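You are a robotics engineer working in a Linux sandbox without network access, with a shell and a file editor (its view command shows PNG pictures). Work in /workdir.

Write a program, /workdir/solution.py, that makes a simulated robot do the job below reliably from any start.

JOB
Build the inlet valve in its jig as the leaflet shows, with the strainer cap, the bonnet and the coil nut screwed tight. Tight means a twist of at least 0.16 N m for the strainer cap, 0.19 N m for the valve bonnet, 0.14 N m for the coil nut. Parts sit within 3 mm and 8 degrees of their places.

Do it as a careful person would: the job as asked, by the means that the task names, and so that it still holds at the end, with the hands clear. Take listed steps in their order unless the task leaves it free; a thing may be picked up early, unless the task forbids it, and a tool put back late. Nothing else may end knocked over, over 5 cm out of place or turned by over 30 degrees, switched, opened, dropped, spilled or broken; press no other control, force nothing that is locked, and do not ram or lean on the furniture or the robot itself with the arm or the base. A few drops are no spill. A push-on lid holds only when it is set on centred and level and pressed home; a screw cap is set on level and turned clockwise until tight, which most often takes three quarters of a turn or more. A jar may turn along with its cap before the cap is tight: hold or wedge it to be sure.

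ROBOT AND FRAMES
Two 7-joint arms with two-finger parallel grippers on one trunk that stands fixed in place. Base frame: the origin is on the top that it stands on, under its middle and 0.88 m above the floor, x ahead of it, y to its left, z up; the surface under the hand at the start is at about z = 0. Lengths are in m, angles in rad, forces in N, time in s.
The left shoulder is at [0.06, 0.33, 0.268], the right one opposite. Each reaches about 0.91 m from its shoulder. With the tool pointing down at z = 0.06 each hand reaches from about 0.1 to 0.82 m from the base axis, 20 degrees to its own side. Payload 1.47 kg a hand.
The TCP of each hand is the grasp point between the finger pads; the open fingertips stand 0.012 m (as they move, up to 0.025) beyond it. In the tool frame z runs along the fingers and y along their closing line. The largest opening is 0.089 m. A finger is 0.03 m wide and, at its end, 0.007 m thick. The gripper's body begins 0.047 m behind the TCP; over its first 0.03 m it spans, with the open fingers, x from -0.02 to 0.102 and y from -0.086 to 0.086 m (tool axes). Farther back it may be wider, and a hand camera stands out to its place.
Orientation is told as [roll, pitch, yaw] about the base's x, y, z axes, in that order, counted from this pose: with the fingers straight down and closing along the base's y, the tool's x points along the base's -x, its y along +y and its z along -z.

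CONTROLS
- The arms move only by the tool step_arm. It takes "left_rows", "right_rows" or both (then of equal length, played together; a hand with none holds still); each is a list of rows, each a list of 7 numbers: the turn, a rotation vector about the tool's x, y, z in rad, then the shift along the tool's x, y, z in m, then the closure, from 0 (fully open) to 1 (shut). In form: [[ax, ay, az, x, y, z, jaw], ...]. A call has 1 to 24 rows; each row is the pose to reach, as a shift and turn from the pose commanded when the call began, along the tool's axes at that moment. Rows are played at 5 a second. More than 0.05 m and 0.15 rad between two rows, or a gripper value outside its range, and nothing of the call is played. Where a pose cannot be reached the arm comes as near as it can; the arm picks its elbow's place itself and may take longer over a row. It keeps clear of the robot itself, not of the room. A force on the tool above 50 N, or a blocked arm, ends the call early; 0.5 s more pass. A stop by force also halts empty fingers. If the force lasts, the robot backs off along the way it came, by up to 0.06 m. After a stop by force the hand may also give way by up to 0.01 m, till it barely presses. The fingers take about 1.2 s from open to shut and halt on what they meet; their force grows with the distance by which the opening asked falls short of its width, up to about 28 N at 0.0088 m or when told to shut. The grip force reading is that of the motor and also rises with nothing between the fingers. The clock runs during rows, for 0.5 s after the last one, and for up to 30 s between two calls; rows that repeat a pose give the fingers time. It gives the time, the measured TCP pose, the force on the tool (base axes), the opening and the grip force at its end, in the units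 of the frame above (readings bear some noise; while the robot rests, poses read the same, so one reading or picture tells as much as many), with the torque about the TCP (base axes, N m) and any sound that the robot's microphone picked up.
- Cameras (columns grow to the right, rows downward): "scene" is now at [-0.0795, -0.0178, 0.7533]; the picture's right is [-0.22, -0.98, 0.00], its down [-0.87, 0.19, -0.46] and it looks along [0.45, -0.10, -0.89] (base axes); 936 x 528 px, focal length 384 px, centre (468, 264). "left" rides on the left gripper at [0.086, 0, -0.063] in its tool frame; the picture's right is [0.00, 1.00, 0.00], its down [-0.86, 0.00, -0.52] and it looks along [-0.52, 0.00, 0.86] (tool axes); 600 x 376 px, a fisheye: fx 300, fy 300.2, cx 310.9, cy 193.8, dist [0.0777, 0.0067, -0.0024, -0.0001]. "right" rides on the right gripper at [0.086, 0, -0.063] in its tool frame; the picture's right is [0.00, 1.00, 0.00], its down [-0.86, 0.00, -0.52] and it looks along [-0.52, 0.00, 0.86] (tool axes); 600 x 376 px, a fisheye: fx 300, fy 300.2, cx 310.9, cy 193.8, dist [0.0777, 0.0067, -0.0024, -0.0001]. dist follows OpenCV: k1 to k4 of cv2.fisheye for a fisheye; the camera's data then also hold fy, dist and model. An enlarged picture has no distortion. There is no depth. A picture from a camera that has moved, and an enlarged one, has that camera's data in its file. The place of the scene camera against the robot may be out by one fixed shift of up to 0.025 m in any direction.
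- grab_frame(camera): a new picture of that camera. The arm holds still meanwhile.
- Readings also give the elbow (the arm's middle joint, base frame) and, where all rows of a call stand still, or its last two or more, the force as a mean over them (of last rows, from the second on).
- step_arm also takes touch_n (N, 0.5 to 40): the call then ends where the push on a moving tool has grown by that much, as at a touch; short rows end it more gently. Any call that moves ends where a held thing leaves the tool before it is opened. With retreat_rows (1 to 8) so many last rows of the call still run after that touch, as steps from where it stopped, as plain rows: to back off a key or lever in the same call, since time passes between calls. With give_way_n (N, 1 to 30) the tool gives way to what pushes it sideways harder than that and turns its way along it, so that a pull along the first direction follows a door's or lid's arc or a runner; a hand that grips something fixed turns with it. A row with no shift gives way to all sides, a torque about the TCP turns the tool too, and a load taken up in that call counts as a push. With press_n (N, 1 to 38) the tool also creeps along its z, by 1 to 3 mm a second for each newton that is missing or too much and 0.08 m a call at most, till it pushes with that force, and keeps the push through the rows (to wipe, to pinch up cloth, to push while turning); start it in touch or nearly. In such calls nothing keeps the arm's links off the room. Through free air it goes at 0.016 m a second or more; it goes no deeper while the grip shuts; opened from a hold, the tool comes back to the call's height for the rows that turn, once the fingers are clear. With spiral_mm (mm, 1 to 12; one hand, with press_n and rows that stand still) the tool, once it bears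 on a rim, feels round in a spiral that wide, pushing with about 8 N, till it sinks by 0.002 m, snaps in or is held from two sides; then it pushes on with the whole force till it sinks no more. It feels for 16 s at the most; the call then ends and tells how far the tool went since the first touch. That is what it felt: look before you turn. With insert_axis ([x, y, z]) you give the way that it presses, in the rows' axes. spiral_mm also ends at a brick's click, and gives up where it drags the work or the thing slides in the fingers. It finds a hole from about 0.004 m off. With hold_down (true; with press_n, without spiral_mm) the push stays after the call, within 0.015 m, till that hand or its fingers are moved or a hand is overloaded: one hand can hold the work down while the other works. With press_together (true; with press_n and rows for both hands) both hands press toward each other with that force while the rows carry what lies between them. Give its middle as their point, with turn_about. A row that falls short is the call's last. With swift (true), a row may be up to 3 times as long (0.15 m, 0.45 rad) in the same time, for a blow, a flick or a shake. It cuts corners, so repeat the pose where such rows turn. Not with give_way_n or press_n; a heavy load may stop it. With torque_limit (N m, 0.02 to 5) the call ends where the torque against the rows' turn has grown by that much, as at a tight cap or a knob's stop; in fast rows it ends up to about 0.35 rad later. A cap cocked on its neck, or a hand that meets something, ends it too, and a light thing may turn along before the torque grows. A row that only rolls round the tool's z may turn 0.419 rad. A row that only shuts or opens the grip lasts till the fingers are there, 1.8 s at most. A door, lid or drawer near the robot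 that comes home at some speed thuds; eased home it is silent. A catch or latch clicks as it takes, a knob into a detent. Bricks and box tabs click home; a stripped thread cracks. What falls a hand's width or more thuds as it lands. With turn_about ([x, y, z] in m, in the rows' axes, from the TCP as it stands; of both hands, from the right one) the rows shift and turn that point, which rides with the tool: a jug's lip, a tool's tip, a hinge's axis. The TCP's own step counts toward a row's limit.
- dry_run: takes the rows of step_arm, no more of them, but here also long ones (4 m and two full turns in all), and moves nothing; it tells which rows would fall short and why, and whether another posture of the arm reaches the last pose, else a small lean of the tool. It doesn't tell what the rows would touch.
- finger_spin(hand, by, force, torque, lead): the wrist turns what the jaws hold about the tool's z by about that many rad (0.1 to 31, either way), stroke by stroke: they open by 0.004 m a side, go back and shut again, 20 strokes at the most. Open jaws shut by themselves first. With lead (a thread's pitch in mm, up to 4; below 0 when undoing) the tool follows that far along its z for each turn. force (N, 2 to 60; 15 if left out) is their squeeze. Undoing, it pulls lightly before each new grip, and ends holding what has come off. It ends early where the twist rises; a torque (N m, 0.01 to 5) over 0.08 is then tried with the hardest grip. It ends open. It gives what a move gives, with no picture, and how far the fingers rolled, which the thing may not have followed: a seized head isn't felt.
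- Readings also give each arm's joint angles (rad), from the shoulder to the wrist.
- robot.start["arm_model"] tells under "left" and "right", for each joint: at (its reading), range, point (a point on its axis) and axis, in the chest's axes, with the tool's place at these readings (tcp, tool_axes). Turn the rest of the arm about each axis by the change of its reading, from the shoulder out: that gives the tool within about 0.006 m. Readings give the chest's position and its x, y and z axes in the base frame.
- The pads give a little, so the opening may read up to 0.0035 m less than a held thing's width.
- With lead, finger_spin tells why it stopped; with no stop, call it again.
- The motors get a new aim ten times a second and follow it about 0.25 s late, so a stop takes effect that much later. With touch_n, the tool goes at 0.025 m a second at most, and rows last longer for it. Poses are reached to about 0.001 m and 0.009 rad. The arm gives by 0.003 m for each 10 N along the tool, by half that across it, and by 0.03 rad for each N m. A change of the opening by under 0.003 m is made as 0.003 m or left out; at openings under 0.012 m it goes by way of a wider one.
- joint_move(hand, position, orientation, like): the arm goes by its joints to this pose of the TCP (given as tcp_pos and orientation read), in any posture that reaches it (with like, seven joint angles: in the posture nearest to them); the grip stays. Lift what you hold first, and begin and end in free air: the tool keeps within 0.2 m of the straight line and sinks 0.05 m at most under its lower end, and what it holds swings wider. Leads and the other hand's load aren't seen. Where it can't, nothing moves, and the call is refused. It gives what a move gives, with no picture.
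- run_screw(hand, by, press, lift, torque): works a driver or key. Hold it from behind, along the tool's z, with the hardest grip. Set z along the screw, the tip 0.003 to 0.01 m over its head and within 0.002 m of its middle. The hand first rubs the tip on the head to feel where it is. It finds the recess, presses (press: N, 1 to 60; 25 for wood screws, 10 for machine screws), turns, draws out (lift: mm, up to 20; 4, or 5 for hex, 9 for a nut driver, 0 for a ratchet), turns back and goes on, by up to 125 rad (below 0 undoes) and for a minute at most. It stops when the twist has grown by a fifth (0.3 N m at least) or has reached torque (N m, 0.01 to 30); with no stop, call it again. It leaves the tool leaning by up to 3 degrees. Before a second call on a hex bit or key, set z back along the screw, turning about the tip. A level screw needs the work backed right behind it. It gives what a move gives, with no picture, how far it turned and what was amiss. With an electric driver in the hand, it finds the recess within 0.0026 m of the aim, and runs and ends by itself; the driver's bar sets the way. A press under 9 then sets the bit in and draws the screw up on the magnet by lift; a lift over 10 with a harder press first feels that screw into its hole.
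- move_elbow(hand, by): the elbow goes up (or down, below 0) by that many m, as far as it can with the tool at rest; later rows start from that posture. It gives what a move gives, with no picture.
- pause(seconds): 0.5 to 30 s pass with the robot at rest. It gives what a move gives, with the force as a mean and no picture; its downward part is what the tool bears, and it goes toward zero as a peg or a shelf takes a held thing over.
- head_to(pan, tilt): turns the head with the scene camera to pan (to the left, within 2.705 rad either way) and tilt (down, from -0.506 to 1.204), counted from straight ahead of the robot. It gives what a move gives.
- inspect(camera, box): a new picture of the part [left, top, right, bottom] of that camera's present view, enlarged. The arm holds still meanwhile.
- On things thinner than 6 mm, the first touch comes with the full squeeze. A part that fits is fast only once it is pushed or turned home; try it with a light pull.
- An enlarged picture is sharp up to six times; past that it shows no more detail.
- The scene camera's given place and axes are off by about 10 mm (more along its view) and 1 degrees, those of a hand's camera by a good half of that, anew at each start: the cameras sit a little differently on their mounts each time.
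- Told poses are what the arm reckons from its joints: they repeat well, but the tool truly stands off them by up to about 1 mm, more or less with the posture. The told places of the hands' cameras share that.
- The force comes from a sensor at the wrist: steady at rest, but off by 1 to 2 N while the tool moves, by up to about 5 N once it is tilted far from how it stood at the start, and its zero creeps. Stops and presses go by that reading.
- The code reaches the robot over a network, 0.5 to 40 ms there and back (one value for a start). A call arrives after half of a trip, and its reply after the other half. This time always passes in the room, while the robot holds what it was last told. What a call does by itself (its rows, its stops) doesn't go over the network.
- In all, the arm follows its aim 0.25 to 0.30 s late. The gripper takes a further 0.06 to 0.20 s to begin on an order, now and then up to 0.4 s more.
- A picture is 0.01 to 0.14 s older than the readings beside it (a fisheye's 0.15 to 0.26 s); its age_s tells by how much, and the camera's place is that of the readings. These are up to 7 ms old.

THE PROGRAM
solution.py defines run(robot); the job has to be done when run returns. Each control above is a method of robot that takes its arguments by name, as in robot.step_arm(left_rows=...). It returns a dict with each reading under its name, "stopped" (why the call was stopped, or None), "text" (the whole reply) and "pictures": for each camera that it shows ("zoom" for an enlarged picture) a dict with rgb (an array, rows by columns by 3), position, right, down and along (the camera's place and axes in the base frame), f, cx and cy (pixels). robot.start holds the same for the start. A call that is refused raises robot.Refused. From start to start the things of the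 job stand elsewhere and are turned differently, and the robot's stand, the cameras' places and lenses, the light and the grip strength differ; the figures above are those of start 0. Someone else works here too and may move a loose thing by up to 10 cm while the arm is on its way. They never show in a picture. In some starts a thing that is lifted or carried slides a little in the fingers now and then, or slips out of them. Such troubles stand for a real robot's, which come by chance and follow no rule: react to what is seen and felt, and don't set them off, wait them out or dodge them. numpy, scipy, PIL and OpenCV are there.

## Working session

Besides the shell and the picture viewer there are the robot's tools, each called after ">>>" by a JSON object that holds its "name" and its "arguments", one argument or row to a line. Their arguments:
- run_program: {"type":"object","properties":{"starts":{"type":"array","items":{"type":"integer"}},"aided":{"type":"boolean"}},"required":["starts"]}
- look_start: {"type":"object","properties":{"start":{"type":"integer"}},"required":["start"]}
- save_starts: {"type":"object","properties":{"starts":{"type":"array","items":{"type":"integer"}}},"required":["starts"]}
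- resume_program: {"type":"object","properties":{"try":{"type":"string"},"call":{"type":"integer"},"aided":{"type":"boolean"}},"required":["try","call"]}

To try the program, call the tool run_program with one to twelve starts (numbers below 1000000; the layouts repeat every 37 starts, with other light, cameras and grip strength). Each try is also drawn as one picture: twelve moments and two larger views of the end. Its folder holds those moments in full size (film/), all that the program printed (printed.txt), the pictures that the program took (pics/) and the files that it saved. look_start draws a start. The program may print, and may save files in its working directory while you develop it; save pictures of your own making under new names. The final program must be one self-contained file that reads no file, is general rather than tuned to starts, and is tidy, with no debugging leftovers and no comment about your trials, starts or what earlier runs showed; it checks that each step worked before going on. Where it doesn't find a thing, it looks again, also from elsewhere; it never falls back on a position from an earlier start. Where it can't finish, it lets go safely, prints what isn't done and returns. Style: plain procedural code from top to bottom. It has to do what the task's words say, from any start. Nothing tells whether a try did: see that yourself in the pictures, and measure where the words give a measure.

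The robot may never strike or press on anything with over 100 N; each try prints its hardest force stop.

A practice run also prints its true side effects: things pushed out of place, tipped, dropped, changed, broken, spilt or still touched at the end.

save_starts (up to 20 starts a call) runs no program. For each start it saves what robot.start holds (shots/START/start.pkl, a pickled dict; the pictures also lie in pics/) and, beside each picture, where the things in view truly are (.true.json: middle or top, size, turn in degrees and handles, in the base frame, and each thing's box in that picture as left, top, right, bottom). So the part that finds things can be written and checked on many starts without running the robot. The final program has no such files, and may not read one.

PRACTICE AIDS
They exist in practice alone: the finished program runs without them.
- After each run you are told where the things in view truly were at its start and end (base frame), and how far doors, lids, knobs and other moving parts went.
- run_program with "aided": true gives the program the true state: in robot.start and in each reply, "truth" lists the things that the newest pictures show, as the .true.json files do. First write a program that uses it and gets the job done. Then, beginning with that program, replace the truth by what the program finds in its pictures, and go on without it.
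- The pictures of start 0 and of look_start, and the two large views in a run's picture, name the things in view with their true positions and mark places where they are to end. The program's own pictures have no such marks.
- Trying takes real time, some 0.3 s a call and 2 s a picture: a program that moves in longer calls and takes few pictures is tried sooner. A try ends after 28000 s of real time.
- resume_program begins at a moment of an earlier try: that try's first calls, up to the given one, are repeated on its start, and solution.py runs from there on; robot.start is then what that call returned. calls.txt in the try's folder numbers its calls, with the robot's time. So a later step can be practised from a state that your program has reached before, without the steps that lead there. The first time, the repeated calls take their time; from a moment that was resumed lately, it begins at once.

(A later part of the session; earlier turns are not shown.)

```bash
cd /workdir; pip list 2>/dev/null; python3 -c "
import cv2,numpy,scipy,PIL
print(cv2.__version__,numpy.__version__,scipy.__version__,PIL.__version__)"; which gcc cc g++ clang; python3 - <<'E'
import json,pickle
for s in range(37):
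    T={}
    for c in ['scene','left','right']:
        for t in json.load(open(f'shots/{s}/pics/000_{c}.true.json'))['things']: T[t['name']]=t
    st=pickle.load(open(f'shots/{s}/start.pkl','rb'))
    print('==',s,st['left_tcp_pos'],st['right_tcp_pos'],st['head pan, tilt'],st['chest position'], [n for n in T if n not in ['valve kit board','inlet valve body','mesh strainer','valve diaphragm','valve plunger','plunger spring','solenoid coil','strainer cap','valve bonnet','coil nut']])
    for n in ['valve kit board','inlet valve body','mesh strainer','valve diaphragm','valve plunger','plunger spring','solenoid coil','strainer cap','valve bonnet','coil nut']:
        t=T.get(n)
        if t: print('   ',n.ljust(18),t['centre'],t['size'],t['yaw'],t['tilt'],t['foot_top_z'])
        else: print('   ',n,'--')
E
```

```text
4.12.0 2.3.5 1.16.1 12.3.0
== 0 [0.3906, 0.0323, 0.325] [0.1873, -0.5948, 0.2636] [-0.216, 1.089] [-0.0002, 0.0, 0.2679] ['blower switch', 'humidity dial', 'power switch', 'humidifier door', 'water valve lever', 'old pad frame']
    valve kit board    [0.3, -0.12, 0.015] [0.48, 0.28, 0.03] -90.0 0 [0.0, 0.03]
    inlet valve body   [0.265, -0.119, 0.03] [0.154, 0.048, 0.035] -90.0 0 [0.012, 0.047]
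    mesh strainer      [0.171, 0.058, 0.03] [0.015, 0.015, 0.036] -110.0 0 [0.012, 0.048]
    valve diaphragm    [0.197, -0.247, 0.022] [0.032, 0.032, 0.02] 102.0 0 [0.012, 0.032]
    valve plunger      [0.464, -0.255, 0.006] [0.013, 0.013, 0.042] -86.0 90 [-0.001, 0.014]
    plunger spring     [0.174, -0.007, 0.02] [0.012, 0.012, 0.016] 120.0 0 [0.012, 0.028]
    solenoid coil      [0.294, -0.266, 0.03] [0.042, 0.05, 0.036] -44.0 0 [0.012, 0.049]
    strainer cap       [0.183, -0.143, 0.024] [0.032, 0.032, 0.024] 159.0 0 [0.012, 0.036]
    valve bonnet       [0.394, -0.005, 0.029] [0.05, 0.05, 0.071] 140.0 113 [-0.008, 0.066]
    coil nut           [0.353, -0.359, 0.019] [0.028, 0.028, 0.014] -169.0 0 [0.012, 0.026]
== 1 [0.4628, 0.0014, 0.3086] [0.2748, -0.2787, 0.3243] [-0.204, 1.038] [0.0, -0.0001, 0.268] ['power switch', 'humidity dial', 'blower switch', 'valve leaflet', 'water valve lever', 'water panel carton']
    valve kit board    [0.3, -0.12, 0.015] [0.48, 0.28, 0.03] -90.0 0 [0.0, 0.03]
    inlet valve body   [0.265, -0.119, 0.03] [0.154, 0.048, 0.035] -90.0 0 [0.012, 0.047]
    mesh strainer      [0.351, 0.009, 0.03] [0.015, 0.015, 0.036] 7.0 0 [0.012, 0.048]
    valve diaphragm    [0.291, -0.276, 0.022] [0.032, 0.032, 0.02] 14.0 0 [0.012, 0.032]
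    valve plunger      [0.311, 0.007, 0.033] [0.013, 0.013, 0.042] 136.0 0 [0.012, 0.054]
    plunger spring     [0.367, -0.043, 0.02] [0.012, 0.012, 0.016] 66.0 0 [0.012, 0.028]
    solenoid coil      [0.36, -0.345, 0.03] [0.042, 0.05, 0.036] 47.0 0 [0.012, 0.049]
    strainer cap       [0.241, 0.02, 0.024] [0.032, 0.032, 0.024] -152.0 0 [0.012, 0.036]
    valve bonnet       [0.445, -0.275, 0.023] [0.05, 0.05, 0.071] -35.0 126 [-0.022, 0.069]
    coil nut           [0.281, -0.336, 0.019] [0.028, 0.028, 0.014] -30.0 0 [0.012, 0.026]
== 2 [0.463, 0.0018, 0.327] [0.19, -0.7088, 0.3287] [-0.457, 1.079] [-0.0001, 0.0001, 0.2681] ['humidifier door', 'blower switch', 'humidity dial', 'valve leaflet', 'power switch', 'water valve lever']
    valve kit board    [0.3, -0.12, 0.015] [0.48, 0.28, 0.03] -90.0 0 [0.0, 0.03]
    inlet valve body   [0.265, -0.119, 0.03] [0.154, 0.048, 0.035] -90.0 0 [0.012, 0.047]
    mesh strainer      [0.352, 0.091, 0.03] [0.015, 0.015, 0.036] 136.0 0 [0.012, 0.048]
    valve diaphragm    [0.354, -0.151, 0.022] [0.032, 0.032, 0.02] -43.0 0 [0.012, 0.032]
    valve plunger      [0.204, -0.039, 0.033] [0.013, 0.013, 0.042] 57.0 0 [0.012, 0.054]
    plunger spring     [0.285, -0.266, 0.02] [0.012, 0.012, 0.016] 63.0 0 [0.012, 0.028]
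    solenoid coil      [0.384, -0.359, 0.03] [0.042, 0.05, 0.036] -142.0 0 [0.012, 0.049]
    strainer cap       [0.266, 0.117, 0.024] [0.032, 0.032, 0.024] 102.0 0 [0.012, 0.036]
    valve bonnet       [0.205, -0.344, 0.029] [0.05, 0.05, 0.071] -161.0 113 [-0.008, 0.066]
    coil nut           [0.282, -0.009, 0.019] [0.028, 0.028, 0.014] -149.0 0 [0.012, 0.026]
== 3 [0.3174, 0.0454, 0.3662] [0.42, -0.33, 0.2925] [0.005, 1.124] [0.0001, -0.0001, 0.2681] ['power switch', 'humidity dial', 'blower switch', 'water valve lever', 'valve leaflet', 'water panel carton']
    valve kit board    [0.3, -0.12, 0.015] [0.48, 0.28, 0.03] -90.0 0 [0.0, 0.03]
    inlet valve body   [0.265, -0.119, 0.03] [0.154, 0.048, 0.035] -90.0 0 [0.012, 0.047]
    mesh strainer      [0.386, 0.001, 0.03] [0.015, 0.015, 0.036] 30.0 0 [0.012, 0.048]
    valve diaphragm    [0.196, -0.194, 0.022] [0.032, 0.032, 0.02] -115.0 0 [0.012, 0.032]
    valve plunger      [0.241, 0.015, 0.033] [0.013, 0.013, 0.042] 0.0 0 [0.012, 0.054]
    plunger spring     [0.283, 0.038, 0.02] [0.012, 0.012, 0.016] -53.0 0 [0.012, 0.028]
    solenoid coil      [0.292, -0.287, 0.03] [0.042, 0.05, 0.036] 178.0 0 [0.012, 0.049]
    strainer cap       [0.334, 0.118, 0.024] [0.032, 0.032, 0.024] -106.0 0 [0.012, 0.036]
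    valve bonnet       [0.401, -0.188, 0.029] [0.05, 0.05, 0.071] -20.0 113 [-0.008, 0.066]
    coil nut           [0.149, -0.113, 0.01] [0.028, 0.028, 0.014] 77.0 32 [-0.005, 0.025]
== 4 [0.386, 0.0598, 0.3339] [0.2838, -0.2701, 0.3505] [-0.218, 1.155] [0.0, 0.0, 0.268] ['power switch', 'humidity dial', 'blower switch', 'water valve lever', 'water panel carton', 'valve leaflet']
    valve kit board    [0.3, -0.12, 0.015] [0.48, 0.28, 0.03] -90.0 0 [0.0, 0.03]
    inlet valve body   [0.265, -0.119, 0.03] [0.154, 0.048, 0.035] -90.0 0 [0.012, 0.047]
    mesh strainer      [0.203, -0.103, 0.03] [0.015, 0.015, 0.036] 96.0 0 [0.012, 0.048]
    valve diaphragm    [0.114, -0.167, 0.012] [0.032, 0.032, 0.02] -175.0 113 [-0.01, 0.034]
    valve plunger      [0.286, 0.04, 0.033] [0.013, 0.013, 0.042] -141.0 0 [0.012, 0.054]
    plunger spring     [0.236, 0.018, 0.02] [0.012, 0.012, 0.016] -52.0 0 [0.012, 0.028]
    solenoid coil      [0.4, -0.205, 0.03] [0.042, 0.05, 0.036] 156.0 0 [0.012, 0.049]
    strainer cap       [0.196, -0.212, 0.024] [0.032, 0.032, 0.024] 121.0 0 [0.012, 0.036]
    valve bonnet       [0.096, -0.062, 0.017] [0.05, 0.05, 0.071] 132.0 113 [-0.02, 0.055]
    coil nut           [0.202, -0.357, 0.019] [0.028, 0.028, 0.014] 122.0 0 [0.012, 0.026]
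== 5 [0.462, -0.0234, 0.306] [0.1862, -0.7099, 0.3398] [-0.278, 1.089] [-0.0, -0.0, 0.268] ['humidifier door', 'blower switch', 'valve leaflet', 'humidity dial', 'power switch', 'water valve lever']
    valve kit board    [0.3, -0.12, 0.015] [0.48, 0.28, 0.03] -90.0 0 [0.0, 0.03]
    inlet valve body   [0.265, -0.119, 0.03] [0.154, 0.048, 0.035] -90.0 0 [0.012, 0.047]
    mesh strainer      [0.318, -0.2, 0.03] [0.015, 0.015, 0.036] 105.0 0 [0.012, 0.048]
    valve diaphragm    [0.426, -0.164, 0.022] [0.032, 0.032, 0.02] 32.0 0 [0.012, 0.032]
    valve plunger      [0.173, -0.233, 0.033] [0.013, 0.013, 0.042] 14.0 0 [0.012, 0.054]
    plunger spring     [0.433, -0.084, 0.02] [0.012, 0.012, 0.016] -136.0 0 [0.012, 0.028]
    solenoid coil      [0.344, -0.344, 0.03] [0.042, 0.05, 0.036] 139.0 0 [0.012, 0.049]
    strainer cap       [0.308, 0.01, 0.024] [0.032, 0.032, 0.024] 126.0 0 [0.012, 0.036]
    valve bonnet       [0.209, -0.087, 0.029] [0.05, 0.05, 0.071] 62.0 113 [-0.008, 0.066]
    coil nut           [0.42, -0.244, 0.019] [0.028, 0.028, 0.014] 20.0 0 [0.012, 0.026]
== 6 [0.3882, -0.0521, 0.3191] [0.2785, -0.3698, 0.2688] [-0.367, 1.066] [-0.0001, -0.0001, 0.268] ['power switch', 'blower switch', 'water valve lever', 'valve leaflet', 'humidifier door', 'scaly water panel']
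    valve kit board    [0.3, -0.12, 0.015] [0.48, 0.28, 0.03] -90.0 0 [0.0, 0.03]
    inlet valve body   [0.265, -0.119, 0.03] [0.154, 0.048, 0.035] -90.0 0 [0.012, 0.047]
    mesh strainer      [0.395, -0.007, 0.03] [0.015, 0.015, 0.036] 51.0 0 [0.012, 0.048]
    valve diaphragm    [0.433, -0.303, 0.022] [0.032, 0.032, 0.02] -58.0 0 [0.012, 0.032]
    valve plunger      [0.213, -0.023, 0.033] [0.013, 0.013, 0.042] -100.0 0 [0.012, 0.054]
    plunger spring     [0.451, -0.258, 0.008] [0.012, 0.012, 0.016] -104.0 0 [0.0, 0.016]
    solenoid coil      [0.165, -0.192, 0.03] [0.042, 0.05, 0.036] -55.0 0 [0.012, 0.049]
    strainer cap       [0.24, 0.116, 0.024] [0.032, 0.032, 0.024] 92.0 0 [0.012, 0.036]
    valve bonnet       [0.2, -0.305, 0.029] [0.05, 0.05, 0.071] -64.0 113 [-0.008, 0.066]
    coil nut           [0.385, -0.166, 0.019] [0.028, 0.028, 0.014] 110.0 0 [0.012, 0.026]
== 7 [0.4625, -0.0057, 0.3644] [0.3422, -0.3118, 0.3667] [-0.211, 1.086] [0.0001, 0.0001, 0.2679] ['humidity dial', 'power switch', 'blower switch', 'valve leaflet', 'water valve lever']
    valve kit board    [0.3, -0.12, 0.015] [0.48, 0.28, 0.03] -90.0 0 [0.0, 0.03]
    inlet valve body   [0.265, -0.119, 0.03] [0.154, 0.048, 0.035] -90.0 0 [0.012, 0.047]
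    mesh strainer      [0.41, 0.148, 0.008] [0.015, 0.015, 0.036] -32.0 90 [-0.003, 0.018]
    valve diaphragm    [0.174, 0.102, 0.022] [0.032, 0.032, 0.02] -134.0 0 [0.012, 0.032]
    valve plunger      [0.298, -0.244, 0.033] [0.013, 0.013, 0.042] 64.0 0 [0.012, 0.054]
    plunger spring     [0.326, -0.121, 0.02] [0.012, 0.012, 0.016] -43.0 0 [0.012, 0.028]
    solenoid coil      [0.401, -0.208, 0.03] [0.042, 0.05, 0.036] -170.0 0 [0.012, 0.049]
    strainer cap       [0.202, -0.196, 0.024] [0.032, 0.032, 0.024] 59.0 0 [0.012, 0.036]
    valve bonnet       [0.406, -0.33, 0.029] [0.05, 0.05, 0.071] -176.0 113 [-0.008, 0.066]
    coil nut           [0.18, -0.262, 0.019] [0.028, 0.028, 0.014] -118.0 0 [0.012, 0.026]
== 8 [0.3737, 0.1173, 0.3452] [0.4068, -0.2204, 0.2753] [-0.407, 1.086] [-0.0001, -0.0001, 0.2679] ['power switch', 'valve leaflet', 'humidity dial', 'blower switch', 'water panel carton', 'water valve lever']
    valve kit board    [0.3, -0.12, 0.015] [0.48, 0.28, 0.03] -90.0 0 [0.0, 0.03]
    inlet valve body   [0.265, -0.119, 0.03] [0.154, 0.048, 0.035] -90.0 0 [0.012, 0.047]
    mesh strainer      [0.424, 0.06, 0.03] [0.015, 0.015, 0.036] 155.0 0 [0.012, 0.048]
    valve diaphragm    [0.219, -0.262, 0.022] [0.032, 0.032, 0.02] -41.0 0 [0.012, 0.032]
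    valve plunger      [0.402, 0.024, 0.033] [0.013, 0.013, 0.042] 157.0 0 [0.012, 0.054]
    plunger spring     [0.319, -0.226, 0.02] [0.012, 0.012, 0.016] -123.0 0 [0.012, 0.028]
    solenoid coil      [0.455, -0.187, 0.025] [0.042, 0.05, 0.036] 74.0 22 [-0.003, 0.054]
    strainer cap       [0.41, -0.253, 0.024] [0.032, 0.032, 0.024] 158.0 0 [0.012, 0.036]
    valve bonnet       [0.165, -0.08, 0.029] [0.05, 0.05, 0.071] -94.0 113 [-0.008, 0.066]
    coil nut           [0.42, -0.345, 0.019] [0.028, 0.028, 0.014] -163.0 0 [0.012, 0.026]
== 9 [0.4628, 0.0114, 0.3585] [0.1648, -0.6043, 0.3629] [-0.229, 1.063] [0.0001, 0.0, 0.2682] ['humidity dial', 'blower switch', 'humidifier door', 'power switch', 'old distribution tray', 'scaly water panel', 'old pad frame', 'water valve lever']
    valve kit board --
    inlet valve body --
    mesh strainer      [0.312, 0.019, 0.03] [0.015, 0.015, 0.036] -151.0 0 [0.012, 0.048]
    valve diaphragm    [0.417, -0.008, 0.022] [0.032, 0.032, 0.02] -66.0 0 [0.012, 0.032]
    valve plunger      [0.215, -0.211, 0.033] [0.013, 0.013, 0.042] 13.0 0 [0.012, 0.054]
    plunger spring     [0.339, -0.25, 0.02] [0.012, 0.012, 0.016] 66.0 0 [0.012, 0.028]
    solenoid coil      [0.181, -0.082, 0.03] [0.042, 0.05, 0.036] 137.0 0 [0.012, 0.049]
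    strainer cap       [0.346, -0.028, 0.024] [0.032, 0.032, 0.024] 170.0 0 [0.012, 0.036]
    valve bonnet       [0.453, -0.27, 0.024] [0.05, 0.05, 0.071] 17.0 126 [-0.021, 0.068]
    coil nut           [0.186, -0.355, 0.019] [0.028, 0.028, 0.014] 136.0 0 [0.012, 0.026]
== 10 [0.4624, -0.024, 0.2691] [0.2673, -0.3777, 0.2662] [-0.028, 1.145] [-0.0, 0.0001, 0.2679] ['power switch', 'blower switch', 'water valve lever', 'valve leaflet', 'humidifier door', 'scaly water panel']
    valve kit board    [0.3, -0.12, 0.015] [0.48, 0.28, 0.03] -90.0 0 [0.0, 0.03]
    inlet valve body   [0.265, -0.119, 0.03] [0.154, 0.048, 0.035] -90.0 0 [0.012, 0.047]
    mesh strainer      [0.366, -0.158, 0.03] [0.015, 0.015, 0.036] 56.0 0 [0.012, 0.048]
    valve diaphragm    [0.416, -0.034, 0.022] [0.032, 0.032, 0.02] 50.0 0 [0.012, 0.032]
    valve plunger      [0.241, -0.243, 0.033] [0.013, 0.013, 0.042] -28.0 0 [0.012, 0.054]
    plunger spring     [0.429, -0.193, 0.02] [0.012, 0.012, 0.016] 142.0 0 [0.012, 0.028]
    solenoid coil      [0.146, -0.114, 0.026] [0.042, 0.05, 0.036] -41.0 25 [-0.004, 0.056]
    strainer cap       [0.196, 0.056, 0.024] [0.032, 0.032, 0.024] 168.0 0 [0.012, 0.036]
    valve bonnet       [0.379, -0.266, 0.029] [0.05, 0.05, 0.071] -133.0 113 [-0.008, 0.066]
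    coil nut           [0.301, -0.33, 0.019] [0.028, 0.028, 0.014] 119.0 0 [0.012, 0.026]
== 11 [0.3847, 0.0742, 0.3428] [0.3582, -0.2917, 0.3337] [0.035, 1.1] [0.0001, -0.0, 0.268] ['power switch', 'humidity dial', 'blower switch', 'valve leaflet', 'water valve lever', 'water panel carton']
    valve kit board    [0.3, -0.12, 0.015] [0.48, 0.28, 0.03] -90.0 0 [0.0, 0.03]
    inlet valve body   [0.265, -0.119, 0.03] [0.154, 0.048, 0.035] -90.0 0 [0.012, 0.047]
    mesh strainer      [0.413, -0.132, 0.03] [0.015, 0.015, 0.036] 98.0 0 [0.012, 0.048]
    valve diaphragm    [0.422, 0.095, 0.022] [0.032, 0.032, 0.02] 106.0 0 [0.012, 0.032]
    valve plunger      [0.448, -0.053, 0.021] [0.013, 0.013, 0.042] 99.0 0 [0.0, 0.042]
    plunger spring     [0.3, -0.221, 0.02] [0.012, 0.012, 0.016] -108.0 0 [0.012, 0.028]
    solenoid coil      [0.362, -0.112, 0.03] [0.042, 0.05, 0.036] -109.0 0 [0.012, 0.049]
    strainer cap       [0.396, -0.198, 0.024] [0.032, 0.032, 0.024] -27.0 0 [0.012, 0.036]
    valve bonnet       [0.179, -0.053, 0.029] [0.05, 0.05, 0.071] -174.0 114 [-0.008, 0.066]
    coil nut           [0.351, -0.009, 0.019] [0.028, 0.028, 0.014] 64.0 0 [0.012, 0.026]
== 12 [0.463, -0.0168, 0.3532] [0.3703, -0.2773, 0.3345] [-0.112, 1.082] [-0.0, -0.0001, 0.2678] ['power switch', 'humidity dial', 'blower switch', 'valve leaflet', 'water valve lever']
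    valve kit board    [0.3, -0.12, 0.015] [0.48, 0.28, 0.03] -90.0 0 [0.0, 0.03]
    inlet valve body   [0.265, -0.119, 0.03] [0.154, 0.048, 0.035] -90.0 0 [0.012, 0.047]
    mesh strainer      [0.174, 0.117, 0.03] [0.015, 0.015, 0.036] 28.0 0 [0.012, 0.048]
    valve diaphragm    [0.186, 0.02, 0.022] [0.032, 0.032, 0.02] 129.0 0 [0.012, 0.032]
    valve plunger      [0.202, -0.213, 0.033] [0.013, 0.013, 0.042] 89.0 0 [0.012, 0.054]
    plunger spring     [0.432, -0.177, 0.02] [0.012, 0.012, 0.016] -100.0 0 [0.012, 0.028]
    solenoid coil      [0.37, -0.348, 0.03] [0.042, 0.05, 0.036] 146.0 0 [0.012, 0.049]
    strainer cap       [0.344, 0.115, 0.024] [0.032, 0.032, 0.024] -158.0 0 [0.012, 0.036]
    valve bonnet       [0.413, 0.042, 0.029] [0.05, 0.05, 0.071] -148.0 113 [-0.008, 0.066]
    coil nut           [0.338, -0.099, 0.019] [0.028, 0.028, 0.014] 157.0 0 [0.012, 0.026]
== 13 [0.4628, -0.0112, 0.3503] [0.2597, -0.3833, 0.3289] [-0.314, 1.028] [0.0002, 0.0001, 0.2682] ['power switch', 'humidity dial', 'blower switch', 'water valve lever', 'valve leaflet', 'humidifier door']
    valve kit board    [0.3, -0.12, 0.015] [0.48, 0.28, 0.03] -90.0 0 [0.0, 0.03]
    inlet valve body   [0.265, -0.119, 0.03] [0.154, 0.048, 0.035] -90.0 0 [0.012, 0.047]
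    mesh strainer      [0.424, -0.134, 0.03] [0.015, 0.015, 0.036] 45.0 0 [0.012, 0.048]
    valve diaphragm    [0.282, 0.08, 0.022] [0.032, 0.032, 0.02] -90.0 0 [0.012, 0.032]
    valve plunger      [0.275, -0.294, 0.033] [0.013, 0.013, 0.042] 119.0 0 [0.012, 0.054]
    plunger spring     [0.411, -0.075, 0.02] [0.012, 0.012, 0.016] 93.0 0 [0.012, 0.028]
< truncated lines 152-259 >
... [0.324, -0.115, 0.022] [0.032, 0.032, 0.02] -180.0 0 [0.012, 0.032]
    valve plunger      [0.447, 0.067, 0.021] [0.013, 0.013, 0.042] 28.0 0 [0.0, 0.042]
    plunger spring     [0.219, -0.37, 0.006] [0.012, 0.012, 0.016] -167.0 90 [-0.002, 0.013]
    solenoid coil      [0.295, 0.032, 0.03] [0.042, 0.05, 0.036] 38.0 0 [0.012, 0.049]
    strainer cap       [0.133, -0.098, 0.016] [0.032, 0.032, 0.024] -83.0 90 [-0.003, 0.035]
    valve bonnet       [0.402, 0.025, 0.029] [0.05, 0.05, 0.071] -56.0 113 [-0.008, 0.066]
    coil nut           [0.165, -0.038, 0.019] [0.028, 0.028, 0.014] 108.0 0 [0.012, 0.026]
== 24 [0.3902, -0.0334, 0.294] [0.2644, -0.3799, 0.3073] [-0.106, 1.066] [0.0, -0.0, 0.2679] ['power switch', 'humidity dial', 'blower switch', 'water valve lever', 'valve leaflet', 'humidifier door']
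    valve kit board    [0.3, -0.12, 0.015] [0.48, 0.28, 0.03] -90.0 0 [0.0, 0.03]
    inlet valve body   [0.265, -0.119, 0.03] [0.154, 0.048, 0.035] -90.0 0 [0.012, 0.047]
    mesh strainer      [0.424, -0.081, 0.03] [0.015, 0.015, 0.036] -42.0 0 [0.012, 0.048]
    valve diaphragm    [0.433, 0.089, 0.022] [0.032, 0.032, 0.02] 98.0 0 [0.012, 0.032]
    valve plunger      [0.187, -0.328, 0.033] [0.013, 0.013, 0.042] -14.0 0 [0.012, 0.054]
    plunger spring     [0.333, -0.095, 0.02] [0.012, 0.012, 0.016] 144.0 0 [0.012, 0.028]
    solenoid coil      [0.19, -0.145, 0.03] [0.042, 0.05, 0.036] 145.0 0 [0.012, 0.049]
    strainer cap       [0.18, 0.134, 0.018] [0.032, 0.032, 0.024] -132.0 29 [-0.003, 0.04]
    valve bonnet       [0.334, -0.33, 0.029] [0.05, 0.05, 0.071] 101.0 113 [-0.008, 0.067]
    coil nut           [0.411, -0.343, 0.019] [0.028, 0.028, 0.014] 115.0 0 [0.012, 0.026]
== 25 [0.462, -0.0275, 0.3368] [0.2912, -0.3596, 0.3282] [-0.171, 1.1] [0.0, 0.0001, 0.2681] ['power switch', 'humidity dial', 'blower switch', 'water valve lever', 'valve leaflet', 'humidifier door']
    valve kit board    [0.3, -0.12, 0.015] [0.48, 0.28, 0.03] -90.0 0 [0.0, 0.03]
    inlet valve body   [0.265, -0.119, 0.03] [0.154, 0.048, 0.035] -90.0 0 [0.012, 0.047]
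    mesh strainer      [0.351, -0.093, 0.03] [0.015, 0.015, 0.036] 108.0 0 [0.012, 0.048]
    valve diaphragm    [0.349, 0.097, 0.022] [0.032, 0.032, 0.02] -110.0 0 [0.012, 0.032]
    valve plunger      [0.212, 0.141, 0.006] [0.013, 0.013, 0.042] -1.0 90 [-0.001, 0.014]
    plunger spring     [0.352, -0.229, 0.02] [0.012, 0.012, 0.016] 134.0 0 [0.012, 0.028]
    solenoid coil      [0.351, -0.299, 0.03] [0.042, 0.05, 0.036] 29.0 0 [0.012, 0.049]
    strainer cap       [0.415, 0.107, 0.024] [0.032, 0.032, 0.024] 138.0 0 [0.012, 0.036]
    valve bonnet       [0.188, -0.335, 0.029] [0.05, 0.05, 0.071] 4.0 113 [-0.008, 0.066]
    coil nut           [0.347, -0.185, 0.019] [0.028, 0.028, 0.014] -68.0 0 [0.012, 0.026]
== 26 [0.4627, -0.007, 0.3647] [0.1747, -0.6004, 0.3348] [-0.122, 1.096] [-0.0, -0.0001, 0.2679] ['blower switch', 'humidity dial', 'humidifier door', 'power switch', 'old pad frame', 'water valve lever', 'valve leaflet']
    valve kit board    [0.3, -0.12, 0.015] [0.48, 0.28, 0.03] -90.0 0 [0.0, 0.03]
    inlet valve body --
    mesh strainer      [0.334, -0.106, 0.03] [0.015, 0.015, 0.036] -128.0 0 [0.012, 0.048]
    valve diaphragm    [0.175, 0.082, 0.022] [0.032, 0.032, 0.02] 163.0 0 [0.012, 0.032]
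    valve plunger      [0.139, -0.252, 0.006] [0.013, 0.013, 0.042] 91.0 90 [-0.003, 0.015]
    plunger spring     [0.179, -0.127, 0.02] [0.012, 0.012, 0.016] 53.0 0 [0.012, 0.028]
    solenoid coil      [0.379, -0.272, 0.03] [0.042, 0.05, 0.036] 143.0 0 [0.012, 0.049]
    strainer cap       [0.316, 0.029, 0.024] [0.032, 0.032, 0.024] -84.0 0 [0.012, 0.036]
    valve bonnet       [0.443, 0.08, 0.023] [0.05, 0.05, 0.071] 9.0 126 [-0.022, 0.069]
    coil nut           [0.22, -0.345, 0.019] [0.028, 0.028, 0.014] -14.0 0 [0.012, 0.026]
== 27 [0.3556, 0.1632, 0.3649] [0.3471, -0.1817, 0.3643] [0.003, 1.098] [-0.0, -0.0, 0.268] ['power switch', 'humidity dial', 'water panel carton', 'blower switch', 'valve leaflet', 'new pad frame']
    valve kit board    [0.3, -0.12, 0.015] [0.48, 0.28, 0.03] -90.0 0 [0.0, 0.03]
    inlet valve body   [0.265, -0.119, 0.03] [0.154, 0.048, 0.035] -90.0 0 [0.012, 0.047]
    mesh strainer      [0.15, 0.032, 0.018] [0.015, 0.015, 0.036] 142.0 0 [0.0, 0.036]
    valve diaphragm    [0.202, -0.225, 0.022] [0.032, 0.032, 0.02] -73.0 0 [0.012, 0.032]
    valve plunger      [0.281, 0.086, 0.033] [0.013, 0.013, 0.042] -31.0 0 [0.012, 0.054]
    plunger spring     [0.315, 0.132, 0.008] [0.012, 0.012, 0.016] 60.0 0 [0.0, 0.016]
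    solenoid coil      [0.336, -0.065, 0.03] [0.042, 0.05, 0.036] 163.0 0 [0.012, 0.049]
    strainer cap       [0.178, -0.079, 0.024] [0.032, 0.032, 0.024] -118.0 0 [0.012, 0.036]
    valve bonnet       [0.433, 0.009, 0.037] [0.05, 0.05, 0.071] 87.0 90 [0.012, 0.062]
    coil nut           [0.287, -0.324, 0.019] [0.028, 0.028, 0.014] 15.0 0 [0.012, 0.026]
== 28 [0.4629, -0.0015, 0.2625] [0.2899, -0.3604, 0.3429] [-0.276, 1.086] [0.0002, -0.0, 0.2678] ['power switch', 'humidity dial', 'blower switch', 'valve leaflet', 'water valve lever', 'water panel carton']
    valve kit board    [0.3, -0.17, 0.015] [0.48, 0.28, 0.03] -90.0 0 [0.0, 0.03]
    inlet valve body   [0.265, -0.169, 0.03] [0.154, 0.048, 0.035] -90.0 0 [0.012, 0.047]
    mesh strainer      [0.206, -0.103, 0.03] [0.015, 0.015, 0.036] -16.0 0 [0.012, 0.048]
    valve diaphragm    [0.452, 0.012, 0.016] [0.032, 0.032, 0.02] -73.0 31 [-0.003, 0.036]
    valve plunger      [0.461, -0.276, 0.006] [0.013, 0.013, 0.042] -90.0 90 [-0.003, 0.015]
    plunger spring     [0.343, -0.15, 0.02] [0.012, 0.012, 0.016] 159.0 0 [0.012, 0.028]
    solenoid coil      [0.167, -0.255, 0.03] [0.042, 0.05, 0.036] 58.0 0 [0.012, 0.049]
    strainer cap       [0.382, -0.014, 0.024] [0.032, 0.032, 0.024] 51.0 0 [0.012, 0.036]
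    valve bonnet       [0.295, 0.008, 0.029] [0.05, 0.05, 0.071] -135.0 113 [-0.008, 0.066]
    coil nut           [0.15, -0.111, 0.012] [0.028, 0.028, 0.014] -70.0 47 [-0.006, 0.03]
== 29 [0.391, -0.0244, 0.3595] [0.3395, -0.3141, 0.3666] [-0.012, 1.093] [-0.0, 0.0001, 0.268] ['humidity dial', 'power switch', 'blower switch', 'valve leaflet', 'water valve lever']
    valve kit board    [0.3, -0.12, 0.015] [0.48, 0.28, 0.03] -90.0 0 [0.0, 0.03]
    inlet valve body   [0.265, -0.119, 0.03] [0.154, 0.048, 0.035] -90.0 0 [0.012, 0.047]
    mesh strainer      [0.206, -0.144, 0.03] [0.015, 0.015, 0.036] 171.0 0 [0.012, 0.048]
    valve diaphragm    [0.449, -0.226, 0.017] [0.032, 0.032, 0.02] -115.0 44 [-0.005, 0.04]
    valve plunger      [0.47, 0.015, 0.006] [0.013, 0.013, 0.042] -86.0 90 [-0.001, 0.014]
    plunger spring     [0.383, -0.309, 0.02] [0.012, 0.012, 0.016] 75.0 0 [0.012, 0.028]
    solenoid coil      [0.439, -0.311, 0.03] [0.042, 0.05, 0.036] -164.0 0 [0.012, 0.049]
    strainer cap       [0.171, 0.082, 0.024] [0.032, 0.032, 0.024] -155.0 0 [0.012, 0.036]
    valve bonnet       [0.336, -0.113, 0.029] [0.05, 0.05, 0.071] 84.0 113 [-0.008, 0.066]
    coil nut           [0.291, -0.322, 0.019] [0.028, 0.028, 0.014] 10.0 0 [0.012, 0.026]
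== 30 [0.4626, -0.0168, 0.2922] [0.2891, -0.3616, 0.3271] [-0.169, 1.07] [0.0, 0.0, 0.2679] ['power switch', 'humidity dial', 'blower switch', 'valve leaflet', 'water valve lever', 'water panel carton']
    valve kit board    [0.3, -0.12, 0.015] [0.48, 0.28, 0.03] -90.0 0 [0.0, 0.03]
    inlet valve body   [0.265, -0.119, 0.03] [0.154, 0.048, 0.035] -90.0 0 [0.012, 0.047]
    mesh strainer      [0.395, -0.047, 0.03] [0.015, 0.015, 0.036] -82.0 0 [0.012, 0.048]
    valve diaphragm    [0.161, -0.079, 0.022] [0.032, 0.032, 0.02] 120.0 0 [0.012, 0.032]
    valve plunger      [0.192, -0.223, 0.033] [0.013, 0.013, 0.042] -101.0 0 [0.012, 0.054]
    plunger spring     [0.203, 0.04, 0.02] [0.012, 0.012, 0.016] -118.0 0 [0.012, 0.028]
    solenoid coil      [0.406, -0.338, 0.03] [0.042, 0.05, 0.036] -164.0 0 [0.012, 0.049]
    strainer cap       [0.305, 0.114, 0.024] [0.032, 0.032, 0.024] -140.0 0 [0.012, 0.036]
    valve bonnet       [0.245, -0.265, 0.029] [0.05, 0.05, 0.071] -97.0 113 [-0.008, 0.066]
    coil nut           [0.263, -0.34, 0.019] [0.028, 0.028, 0.014] -54.0 0 [0.012, 0.026]
== 31 [0.3189, -0.0258, 0.3666] [0.1686, -0.6026, 0.3107] [-0.497, 1.107] [0.0, -0.0001, 0.2681] ['blower switch', 'humidity dial', 'humidifier door', 'power switch', 'old pad frame', 'water valve lever']
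    valve kit board    [0.3, -0.12, 0.015] [0.48, 0.28, 0.03] -90.0 0 [0.0, 0.03]
    inlet valve body   [0.265, -0.119, 0.03] [0.154, 0.048, 0.035] -90.0 0 [0.012, 0.047]
    mesh strainer      [0.431, -0.11, 0.03] [0.015, 0.015, 0.036] -136.0 0 [0.012, 0.048]
    valve diaphragm    [0.379, -0.245, 0.022] [0.032, 0.032, 0.02] 26.0 0 [0.012, 0.032]
    valve plunger      [0.399, -0.169, 0.033] [0.013, 0.013, 0.042] -100.0 0 [0.012, 0.054]
    plunger spring     [0.25, -0.373, 0.006] [0.012, 0.012, 0.016] -180.0 90 [-0.002, 0.013]
    solenoid coil      [0.398, -0.326, 0.03] [0.042, 0.05, 0.036] -151.0 0 [0.012, 0.049]
    strainer cap       [0.372, 0.036, 0.024] [0.032, 0.032, 0.024] -109.0 0 [0.012, 0.036]
    valve bonnet       [0.196, -0.048, 0.029] [0.05, 0.05, 0.071] 39.0 113 [-0.008, 0.066]
    coil nut           [0.333, -0.177, 0.019] [0.028, 0.028, 0.014] 32.0 0 [0.012, 0.026]
== 32 [0.4912, -0.0149, 0.2695] [0.186, -0.7101, 0.3653] [-0.325, 1.079] [0.0002, -0.0002, 0.2682] ['humidifier door', 'humidity dial', 'blower switch', 'power switch', 'valve leaflet', 'water valve lever']
    valve kit board    [0.3, -0.17, 0.015] [0.48, 0.28, 0.03] -90.0 0 [0.0, 0.03]
    inlet valve body   [0.265, -0.169, 0.03] [0.154, 0.048, 0.035] -90.0 0 [0.012, 0.047]
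    mesh strainer      [0.268, 0.05, 0.03] [0.015, 0.015, 0.036] -22.0 0 [0.012, 0.048]
    valve diaphragm    [0.236, -0.287, 0.022] [0.032, 0.032, 0.02] 131.0 0 [0.012, 0.032]
    valve plunger      [0.329, -0.254, 0.033] [0.013, 0.013, 0.042] -60.0 0 [0.012, 0.054]
    plunger spring     [0.42, -0.125, 0.02] [0.012, 0.012, 0.016] -74.0 0 [0.012, 0.028]
    solenoid coil      [0.365, -0.354, 0.03] [0.042, 0.05, 0.036] 144.0 0 [0.012, 0.049]
    strainer cap       [0.165, -0.195, 0.024] [0.032, 0.032, 0.024] 45.0 0 [0.012, 0.036]
    valve bonnet       [0.197, -0.12, 0.029] [0.05, 0.05, 0.071] -30.0 113 [-0.008, 0.066]
    coil nut           [0.343, -0.167, 0.019] [0.028, 0.028, 0.014] 159.0 0 [0.012, 0.026]
== 33 [0.3191, 0.0261, 0.366] [0.2815, -0.2723, 0.3416] [-0.194, 1.087] [-0.0001, -0.0001, 0.2681] ['power switch', 'humidity dial', 'blower switch', 'water valve lever', 'water panel carton', 'valve leaflet']
    valve kit board    [0.3, -0.12, 0.015] [0.48, 0.28, 0.03] -90.0 0 [0.0, 0.03]
    inlet valve body   [0.265, -0.119, 0.03] [0.154, 0.048, 0.035] -90.0 0 [0.012, 0.047]
    mesh strainer      [0.322, -0.046, 0.03] [0.015, 0.015, 0.036] -166.0 0 [0.012, 0.048]
    valve diaphragm    [0.327, -0.3, 0.022] [0.032, 0.032, 0.02] -1.0 0 [0.012, 0.032]
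    valve plunger      [0.328, -0.175, 0.033] [0.013, 0.013, 0.042] -47.0 0 [0.012, 0.054]
    plunger spring     [0.172, 0.119, 0.02] [0.012, 0.012, 0.016] -126.0 0 [0.012, 0.028]
    solenoid coil      [0.378, -0.237, 0.03] [0.042, 0.05, 0.036] 85.0 0 [0.012, 0.049]
    strainer cap       [0.186, -0.191, 0.024] [0.032, 0.032, 0.024] 39.0 0 [0.012, 0.036]
    valve bonnet       [0.398, -0.17, 0.029] [0.05, 0.05, 0.071] -148.0 113 [-0.008, 0.066]
    coil nut           [0.331, 0.012, 0.019] [0.028, 0.028, 0.014] 31.0 0 [0.012, 0.026]
== 34 [0.3869, -0.0632, 0.3223] [0.2922, -0.3591, 0.2904] [-0.501, 1.098] [0.0001, 0.0001, 0.268] ['power switch', 'humidity dial', 'blower switch', 'water valve lever', 'valve leaflet', 'humidifier door']
    valve kit board    [0.3, -0.12, 0.015] [0.48, 0.28, 0.03] -90.0 0 [0.0, 0.03]
    inlet valve body   [0.265, -0.119, 0.03] [0.154, 0.048, 0.035] -90.0 0 [0.012, 0.047]
    mesh strainer      [0.222, 0.019, 0.03] [0.015, 0.015, 0.036] -177.0 0 [0.012, 0.048]
    valve diaphragm    [0.419, -0.308, 0.022] [0.032, 0.032, 0.02] -13.0 0 [0.012, 0.032]
    valve plunger      [0.222, 0.084, 0.033] [0.013, 0.013, 0.042] 129.0 0 [0.012, 0.054]
    plunger spring     [0.333, -0.06, 0.02] [0.012, 0.012, 0.016] -151.0 0 [0.012, 0.028]
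    solenoid coil      [0.337, -0.378, 0.024] [0.042, 0.05, 0.036] -120.0 24 [-0.005, 0.053]
    strainer cap       [0.395, 0.066, 0.024] [0.032, 0.032, 0.024] -144.0 0 [0.012, 0.036]
    valve bonnet       [0.188, -0.373, 0.024] [0.05, 0.05, 0.071] -98.0 126 [-0.023, 0.07]
    coil nut           [0.278, -0.286, 0.019] [0.028, 0.028, 0.014] 25.0 0 [0.012, 0.026]
== 35 [0.4628, -0.0166, 0.3049] [0.1866, -0.7098, 0.3649] [-0.288, 1.026] [0.0001, 0.0001, 0.2679] ['humidifier door', 'old distribution tray', 'old pad frame', 'blower switch', 'humidity dial', 'valve leaflet', 'power switch']
    valve kit board    [0.3, -0.12, 0.015] [0.48, 0.28, 0.03] -90.0 0 [0.0, 0.03]
    inlet valve body --
    mesh strainer      [0.337, -0.069, 0.03] [0.015, 0.015, 0.036] -10.0 0 [0.012, 0.048]
    valve diaphragm    [0.423, -0.33, 0.022] [0.032, 0.032, 0.02] -9.0 0 [0.012, 0.032]
    valve plunger      [0.195, -0.303, 0.033] [0.013, 0.013, 0.042] 9.0 0 [0.012, 0.054]
    plunger spring     [0.312, -0.387, 0.006] [0.012, 0.012, 0.016] -179.0 90 [-0.002, 0.013]
    solenoid coil      [0.298, -0.294, 0.03] [0.042, 0.05, 0.036] 149.0 0 [0.012, 0.049]
    strainer cap       [0.42, -0.048, 0.024] [0.032, 0.032, 0.024] -176.0 0 [0.012, 0.036]
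    valve bonnet       [0.434, -0.167, 0.023] [0.05, 0.05, 0.071] 166.0 96 [-0.005, 0.052]
    coil nut           [0.215, -0.342, 0.019] [0.028, 0.028, 0.014] -153.0 0 [0.012, 0.026]
== 36 [0.3892, -0.0455, 0.3259] [0.2816, -0.3676, 0.2633] [-0.173, 1.105] [0.0001, -0.0001, 0.2679] ['power switch', 'humidity dial', 'blower switch', 'water valve lever', 'valve leaflet', 'humidifier door']
    valve kit board    [0.3, -0.12, 0.015] [0.48, 0.28, 0.03] -90.0 0 [0.0, 0.03]
    inlet valve body   [0.265, -0.119, 0.03] [0.154, 0.048, 0.035] -90.0 0 [0.012, 0.047]
    mesh strainer      [0.368, -0.121, 0.03] [0.015, 0.015, 0.036] 62.0 0 [0.012, 0.048]
    valve diaphragm    [0.406, -0.273, 0.022] [0.032, 0.032, 0.02] 109.0 0 [0.012, 0.032]
    valve plunger      [0.181, -0.131, 0.033] [0.013, 0.013, 0.042] 136.0 0 [0.012, 0.054]
    plunger spring     [0.257, -0.241, 0.02] [0.012, 0.012, 0.016] -28.0 0 [0.012, 0.028]
    solenoid coil      [0.165, -0.227, 0.03] [0.042, 0.05, 0.036] -112.0 0 [0.012, 0.049]
    strainer cap       [0.255, 0.022, 0.024] [0.032, 0.032, 0.024] -78.0 0 [0.012, 0.036]
    valve bonnet       [0.239, -0.359, 0.023] [0.05, 0.05, 0.071] 66.0 96 [-0.005, 0.052]
    coil nut           [0.434, -0.034, 0.019] [0.028, 0.028, 0.014] 172.0 0 [0.012, 0.026]which: no gcc in (/usr/local/sbin:/usr/local/bin:/usr/sbin:/usr/bin:/sbin:/bin)
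which: no cc in (/usr/local/sbin:/usr/local/bin:/usr/sbin:/usr/bin:/sbin:/bin)
which: no g++ in (/usr/local/sbin:/usr/local/bin:/usr/sbin:/usr/bin:/sbin:/bin)
which: no clang in (/usr/local/sbin:/usr/local/bin:/usr/sbin:/usr/bin:/sbin:/bin)
```

```bash
cd /workdir; cat > tl.py <<'E'
import json,pickle
PARTS=['mesh strainer','strainer cap','valve diaphragm','valve plunger','plunger spring','valve bonnet','solenoid coil','coil nut']
def truth(s):
    T={}
    for c in ['scene','left','right']:
        for t in json.load(open(f'/workdir/shots/{s}/pics/000_{c}.true.json'))['things']: T[t['name']]=t
    return T
def start(s): return pickle.load(open(f'/workdir/shots/{s}/start.pkl','rb'))
E
python3 - <<'E'
from tl import *
for s in range(37):
    T=truth(s)
    o=[]
    for n in PARTS:
        t=T.get(n)
        if not t: o.append(n+' ??'); continue
        norm = (t['tilt']==0 and t['foot_top_z'][0]==0.012) or (n=='valve bonnet' and t['tilt'] in(113,114) and t['centre'][2]==0.029)
        if not norm: o.append(f"{n.split()[-1]} {t['centre']} t{t['tilt']}")
    b=T.get('valve kit board',{})
    print(s,b.get('centre'),b.get('yaw'),'; '.join(o))
E
```

```text
0 [0.3, -0.12, 0.015] -90.0 plunger [0.464, -0.255, 0.006] t90
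1 [0.3, -0.12, 0.015] -90.0 bonnet [0.445, -0.275, 0.023] t126
2 [0.3, -0.12, 0.015] -90.0 
3 [0.3, -0.12, 0.015] -90.0 nut [0.149, -0.113, 0.01] t32
4 [0.3, -0.12, 0.015] -90.0 diaphragm [0.114, -0.167, 0.012] t113; bonnet [0.096, -0.062, 0.017] t113
5 [0.3, -0.12, 0.015] -90.0 
6 [0.3, -0.12, 0.015] -90.0 spring [0.451, -0.258, 0.008] t0
7 [0.3, -0.12, 0.015] -90.0 strainer [0.41, 0.148, 0.008] t90
8 [0.3, -0.12, 0.015] -90.0 coil [0.455, -0.187, 0.025] t22
9 None None bonnet [0.453, -0.27, 0.024] t126
10 [0.3, -0.12, 0.015] -90.0 coil [0.146, -0.114, 0.026] t25
11 [0.3, -0.12, 0.015] -90.0 plunger [0.448, -0.053, 0.021] t0
12 [0.3, -0.12, 0.015] -90.0 
13 [0.3, -0.12, 0.015] -90.0 
14 [0.3, -0.12, 0.015] -90.0 diaphragm [0.148, 0.098, 0.016] t32
15 [0.3, -0.12, 0.015] -90.0 spring [0.282, -0.371, 0.008] t0; bonnet [0.48, -0.161, 0.017] t113
16 [0.3, -0.17, 0.015] -90.0 spring [0.282, -0.419, 0.008] t0; bonnet [0.478, -0.158, 0.017] t113; coil [0.221, -0.453, 0.019] t90
17 [0.3, -0.12, 0.015] -90.0 cap [0.132, -0.136, 0.016] t88
18 [0.3, -0.12, 0.015] -90.0 plunger [0.451, 0.069, 0.021] t0; bonnet [0.441, -0.254, 0.024] t126
19 [0.3, -0.12, 0.015] -90.0 
20 [0.3, -0.17, 0.015] -90.0 strainer [0.135, -0.107, 0.008] t90; cap [0.342, 0.088, 0.016] t90; diaphragm [0.226, 0.078, 0.018] t45; spring [0.288, 0.08, 0.008] t0
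21 [0.3, -0.12, 0.015] -90.0 
22 [0.3, -0.12, 0.015] -90.0 
23 [0.3, -0.12, 0.015] -90.0 strainer [0.415, 0.142, 0.008] t90; cap [0.133, -0.098, 0.016] t90; plunger [0.447, 0.067, 0.021] t0; spring [0.219, -0.37, 0.006] t90
24 [0.3, -0.12, 0.015] -90.0 cap [0.18, 0.134, 0.018] t29
25 [0.3, -0.12, 0.015] -90.0 plunger [0.212, 0.141, 0.006] t90
26 [0.3, -0.12, 0.015] -90.0 plunger [0.139, -0.252, 0.006] t90; bonnet [0.443, 0.08, 0.023] t126
27 [0.3, -0.12, 0.015] -90.0 strainer [0.15, 0.032, 0.018] t0; spring [0.315, 0.132, 0.008] t0; bonnet [0.433, 0.009, 0.037] t90
28 [0.3, -0.17, 0.015] -90.0 diaphragm [0.452, 0.012, 0.016] t31; plunger [0.461, -0.276, 0.006] t90; nut [0.15, -0.111, 0.012] t47
29 [0.3, -0.12, 0.015] -90.0 diaphragm [0.449, -0.226, 0.017] t44; plunger [0.47, 0.015, 0.006] t90
30 [0.3, -0.12, 0.015] -90.0 
31 [0.3, -0.12, 0.015] -90.0 spring [0.25, -0.373, 0.006] t90
32 [0.3, -0.17, 0.015] -90.0 
33 [0.3, -0.12, 0.015] -90.0 
34 [0.3, -0.12, 0.015] -90.0 bonnet [0.188, -0.373, 0.024] t126; coil [0.337, -0.378, 0.024] t24
35 [0.3, -0.12, 0.015] -90.0 spring [0.312, -0.387, 0.006] t90; bonnet [0.434, -0.167, 0.023] t96
36 [0.3, -0.12, 0.015] -90.0 bonnet [0.239, -0.359, 0.023] t96
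```

>>> {"name": "look_start", "arguments": {
  "start": 3
}}

```text
t: 0.0
left_tcp_pos: [0.3174, 0.0454, 0.3662]
left_orientation: [0.0, 0.0, 0.0]
left_contact_force: [0.0, 0.0, 0.0]
left_wrist_torque: [0.0, 0.0, 0.0]
left_grip_width: 0.0888
left_gripper_force: 0.1
left_joint angles: [0.661, -0.316, 0.141, 1.962, 0.044, 1.492, -2.347]
left_elbow: [0.023, 0.35, 0.5629]
right_tcp_pos: [0.42, -0.33, 0.2925]
right_orientation: [0.0, -0.001, -0.002]
right_contact_force: [0.0, 0.0, 0.0]
right_wrist_torque: [0.0, 0.0, 0.0]
right_grip_width: 0.0888
right_gripper_force: 0.1
right_joint angles: [-1.038, -0.642, 0.799, 2.227, 0.452, 1.41, 2.717]
right_elbow: [0.0179, -0.1851, 0.5251]
chest position: [0.0001, -0.0001, 0.2681]
chest axes: [[1.0, -0.0002, 0.0], [0.0002, 1.0, 0.0], [0.0, 0.0, 1.0]]
head pan, tilt: [0.005, 1.124]
pictures: runs/003_start3/pics/000_scene.png, runs/003_start3/pics/000_right.png, runs/003_start3/pics/000_left.png
```

View /workdir/runs/003_start3/pics/000_scene.png

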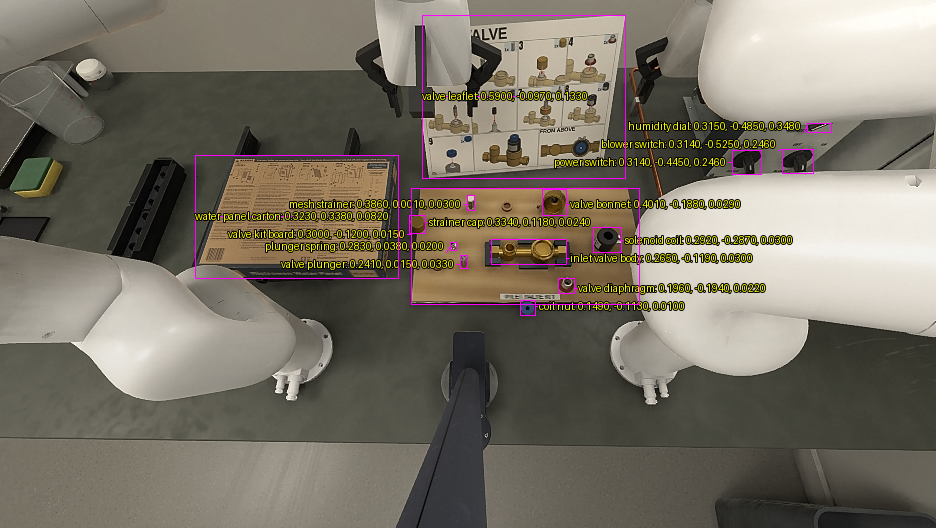

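```bash
cd /workdir; python3 - <<'E'
from tl import *
import numpy as np, cv2
ims=[start(s)['pictures']['scene']['rgb'] for s in [4,16,20,23,28,34]]
m=np.vstack([np.hstack(ims[i:i+2]) for i in (0,2,4)])
cv2.imwrite('pics/m.png',m[...,::-1])
E
```

```text
(no output)
```

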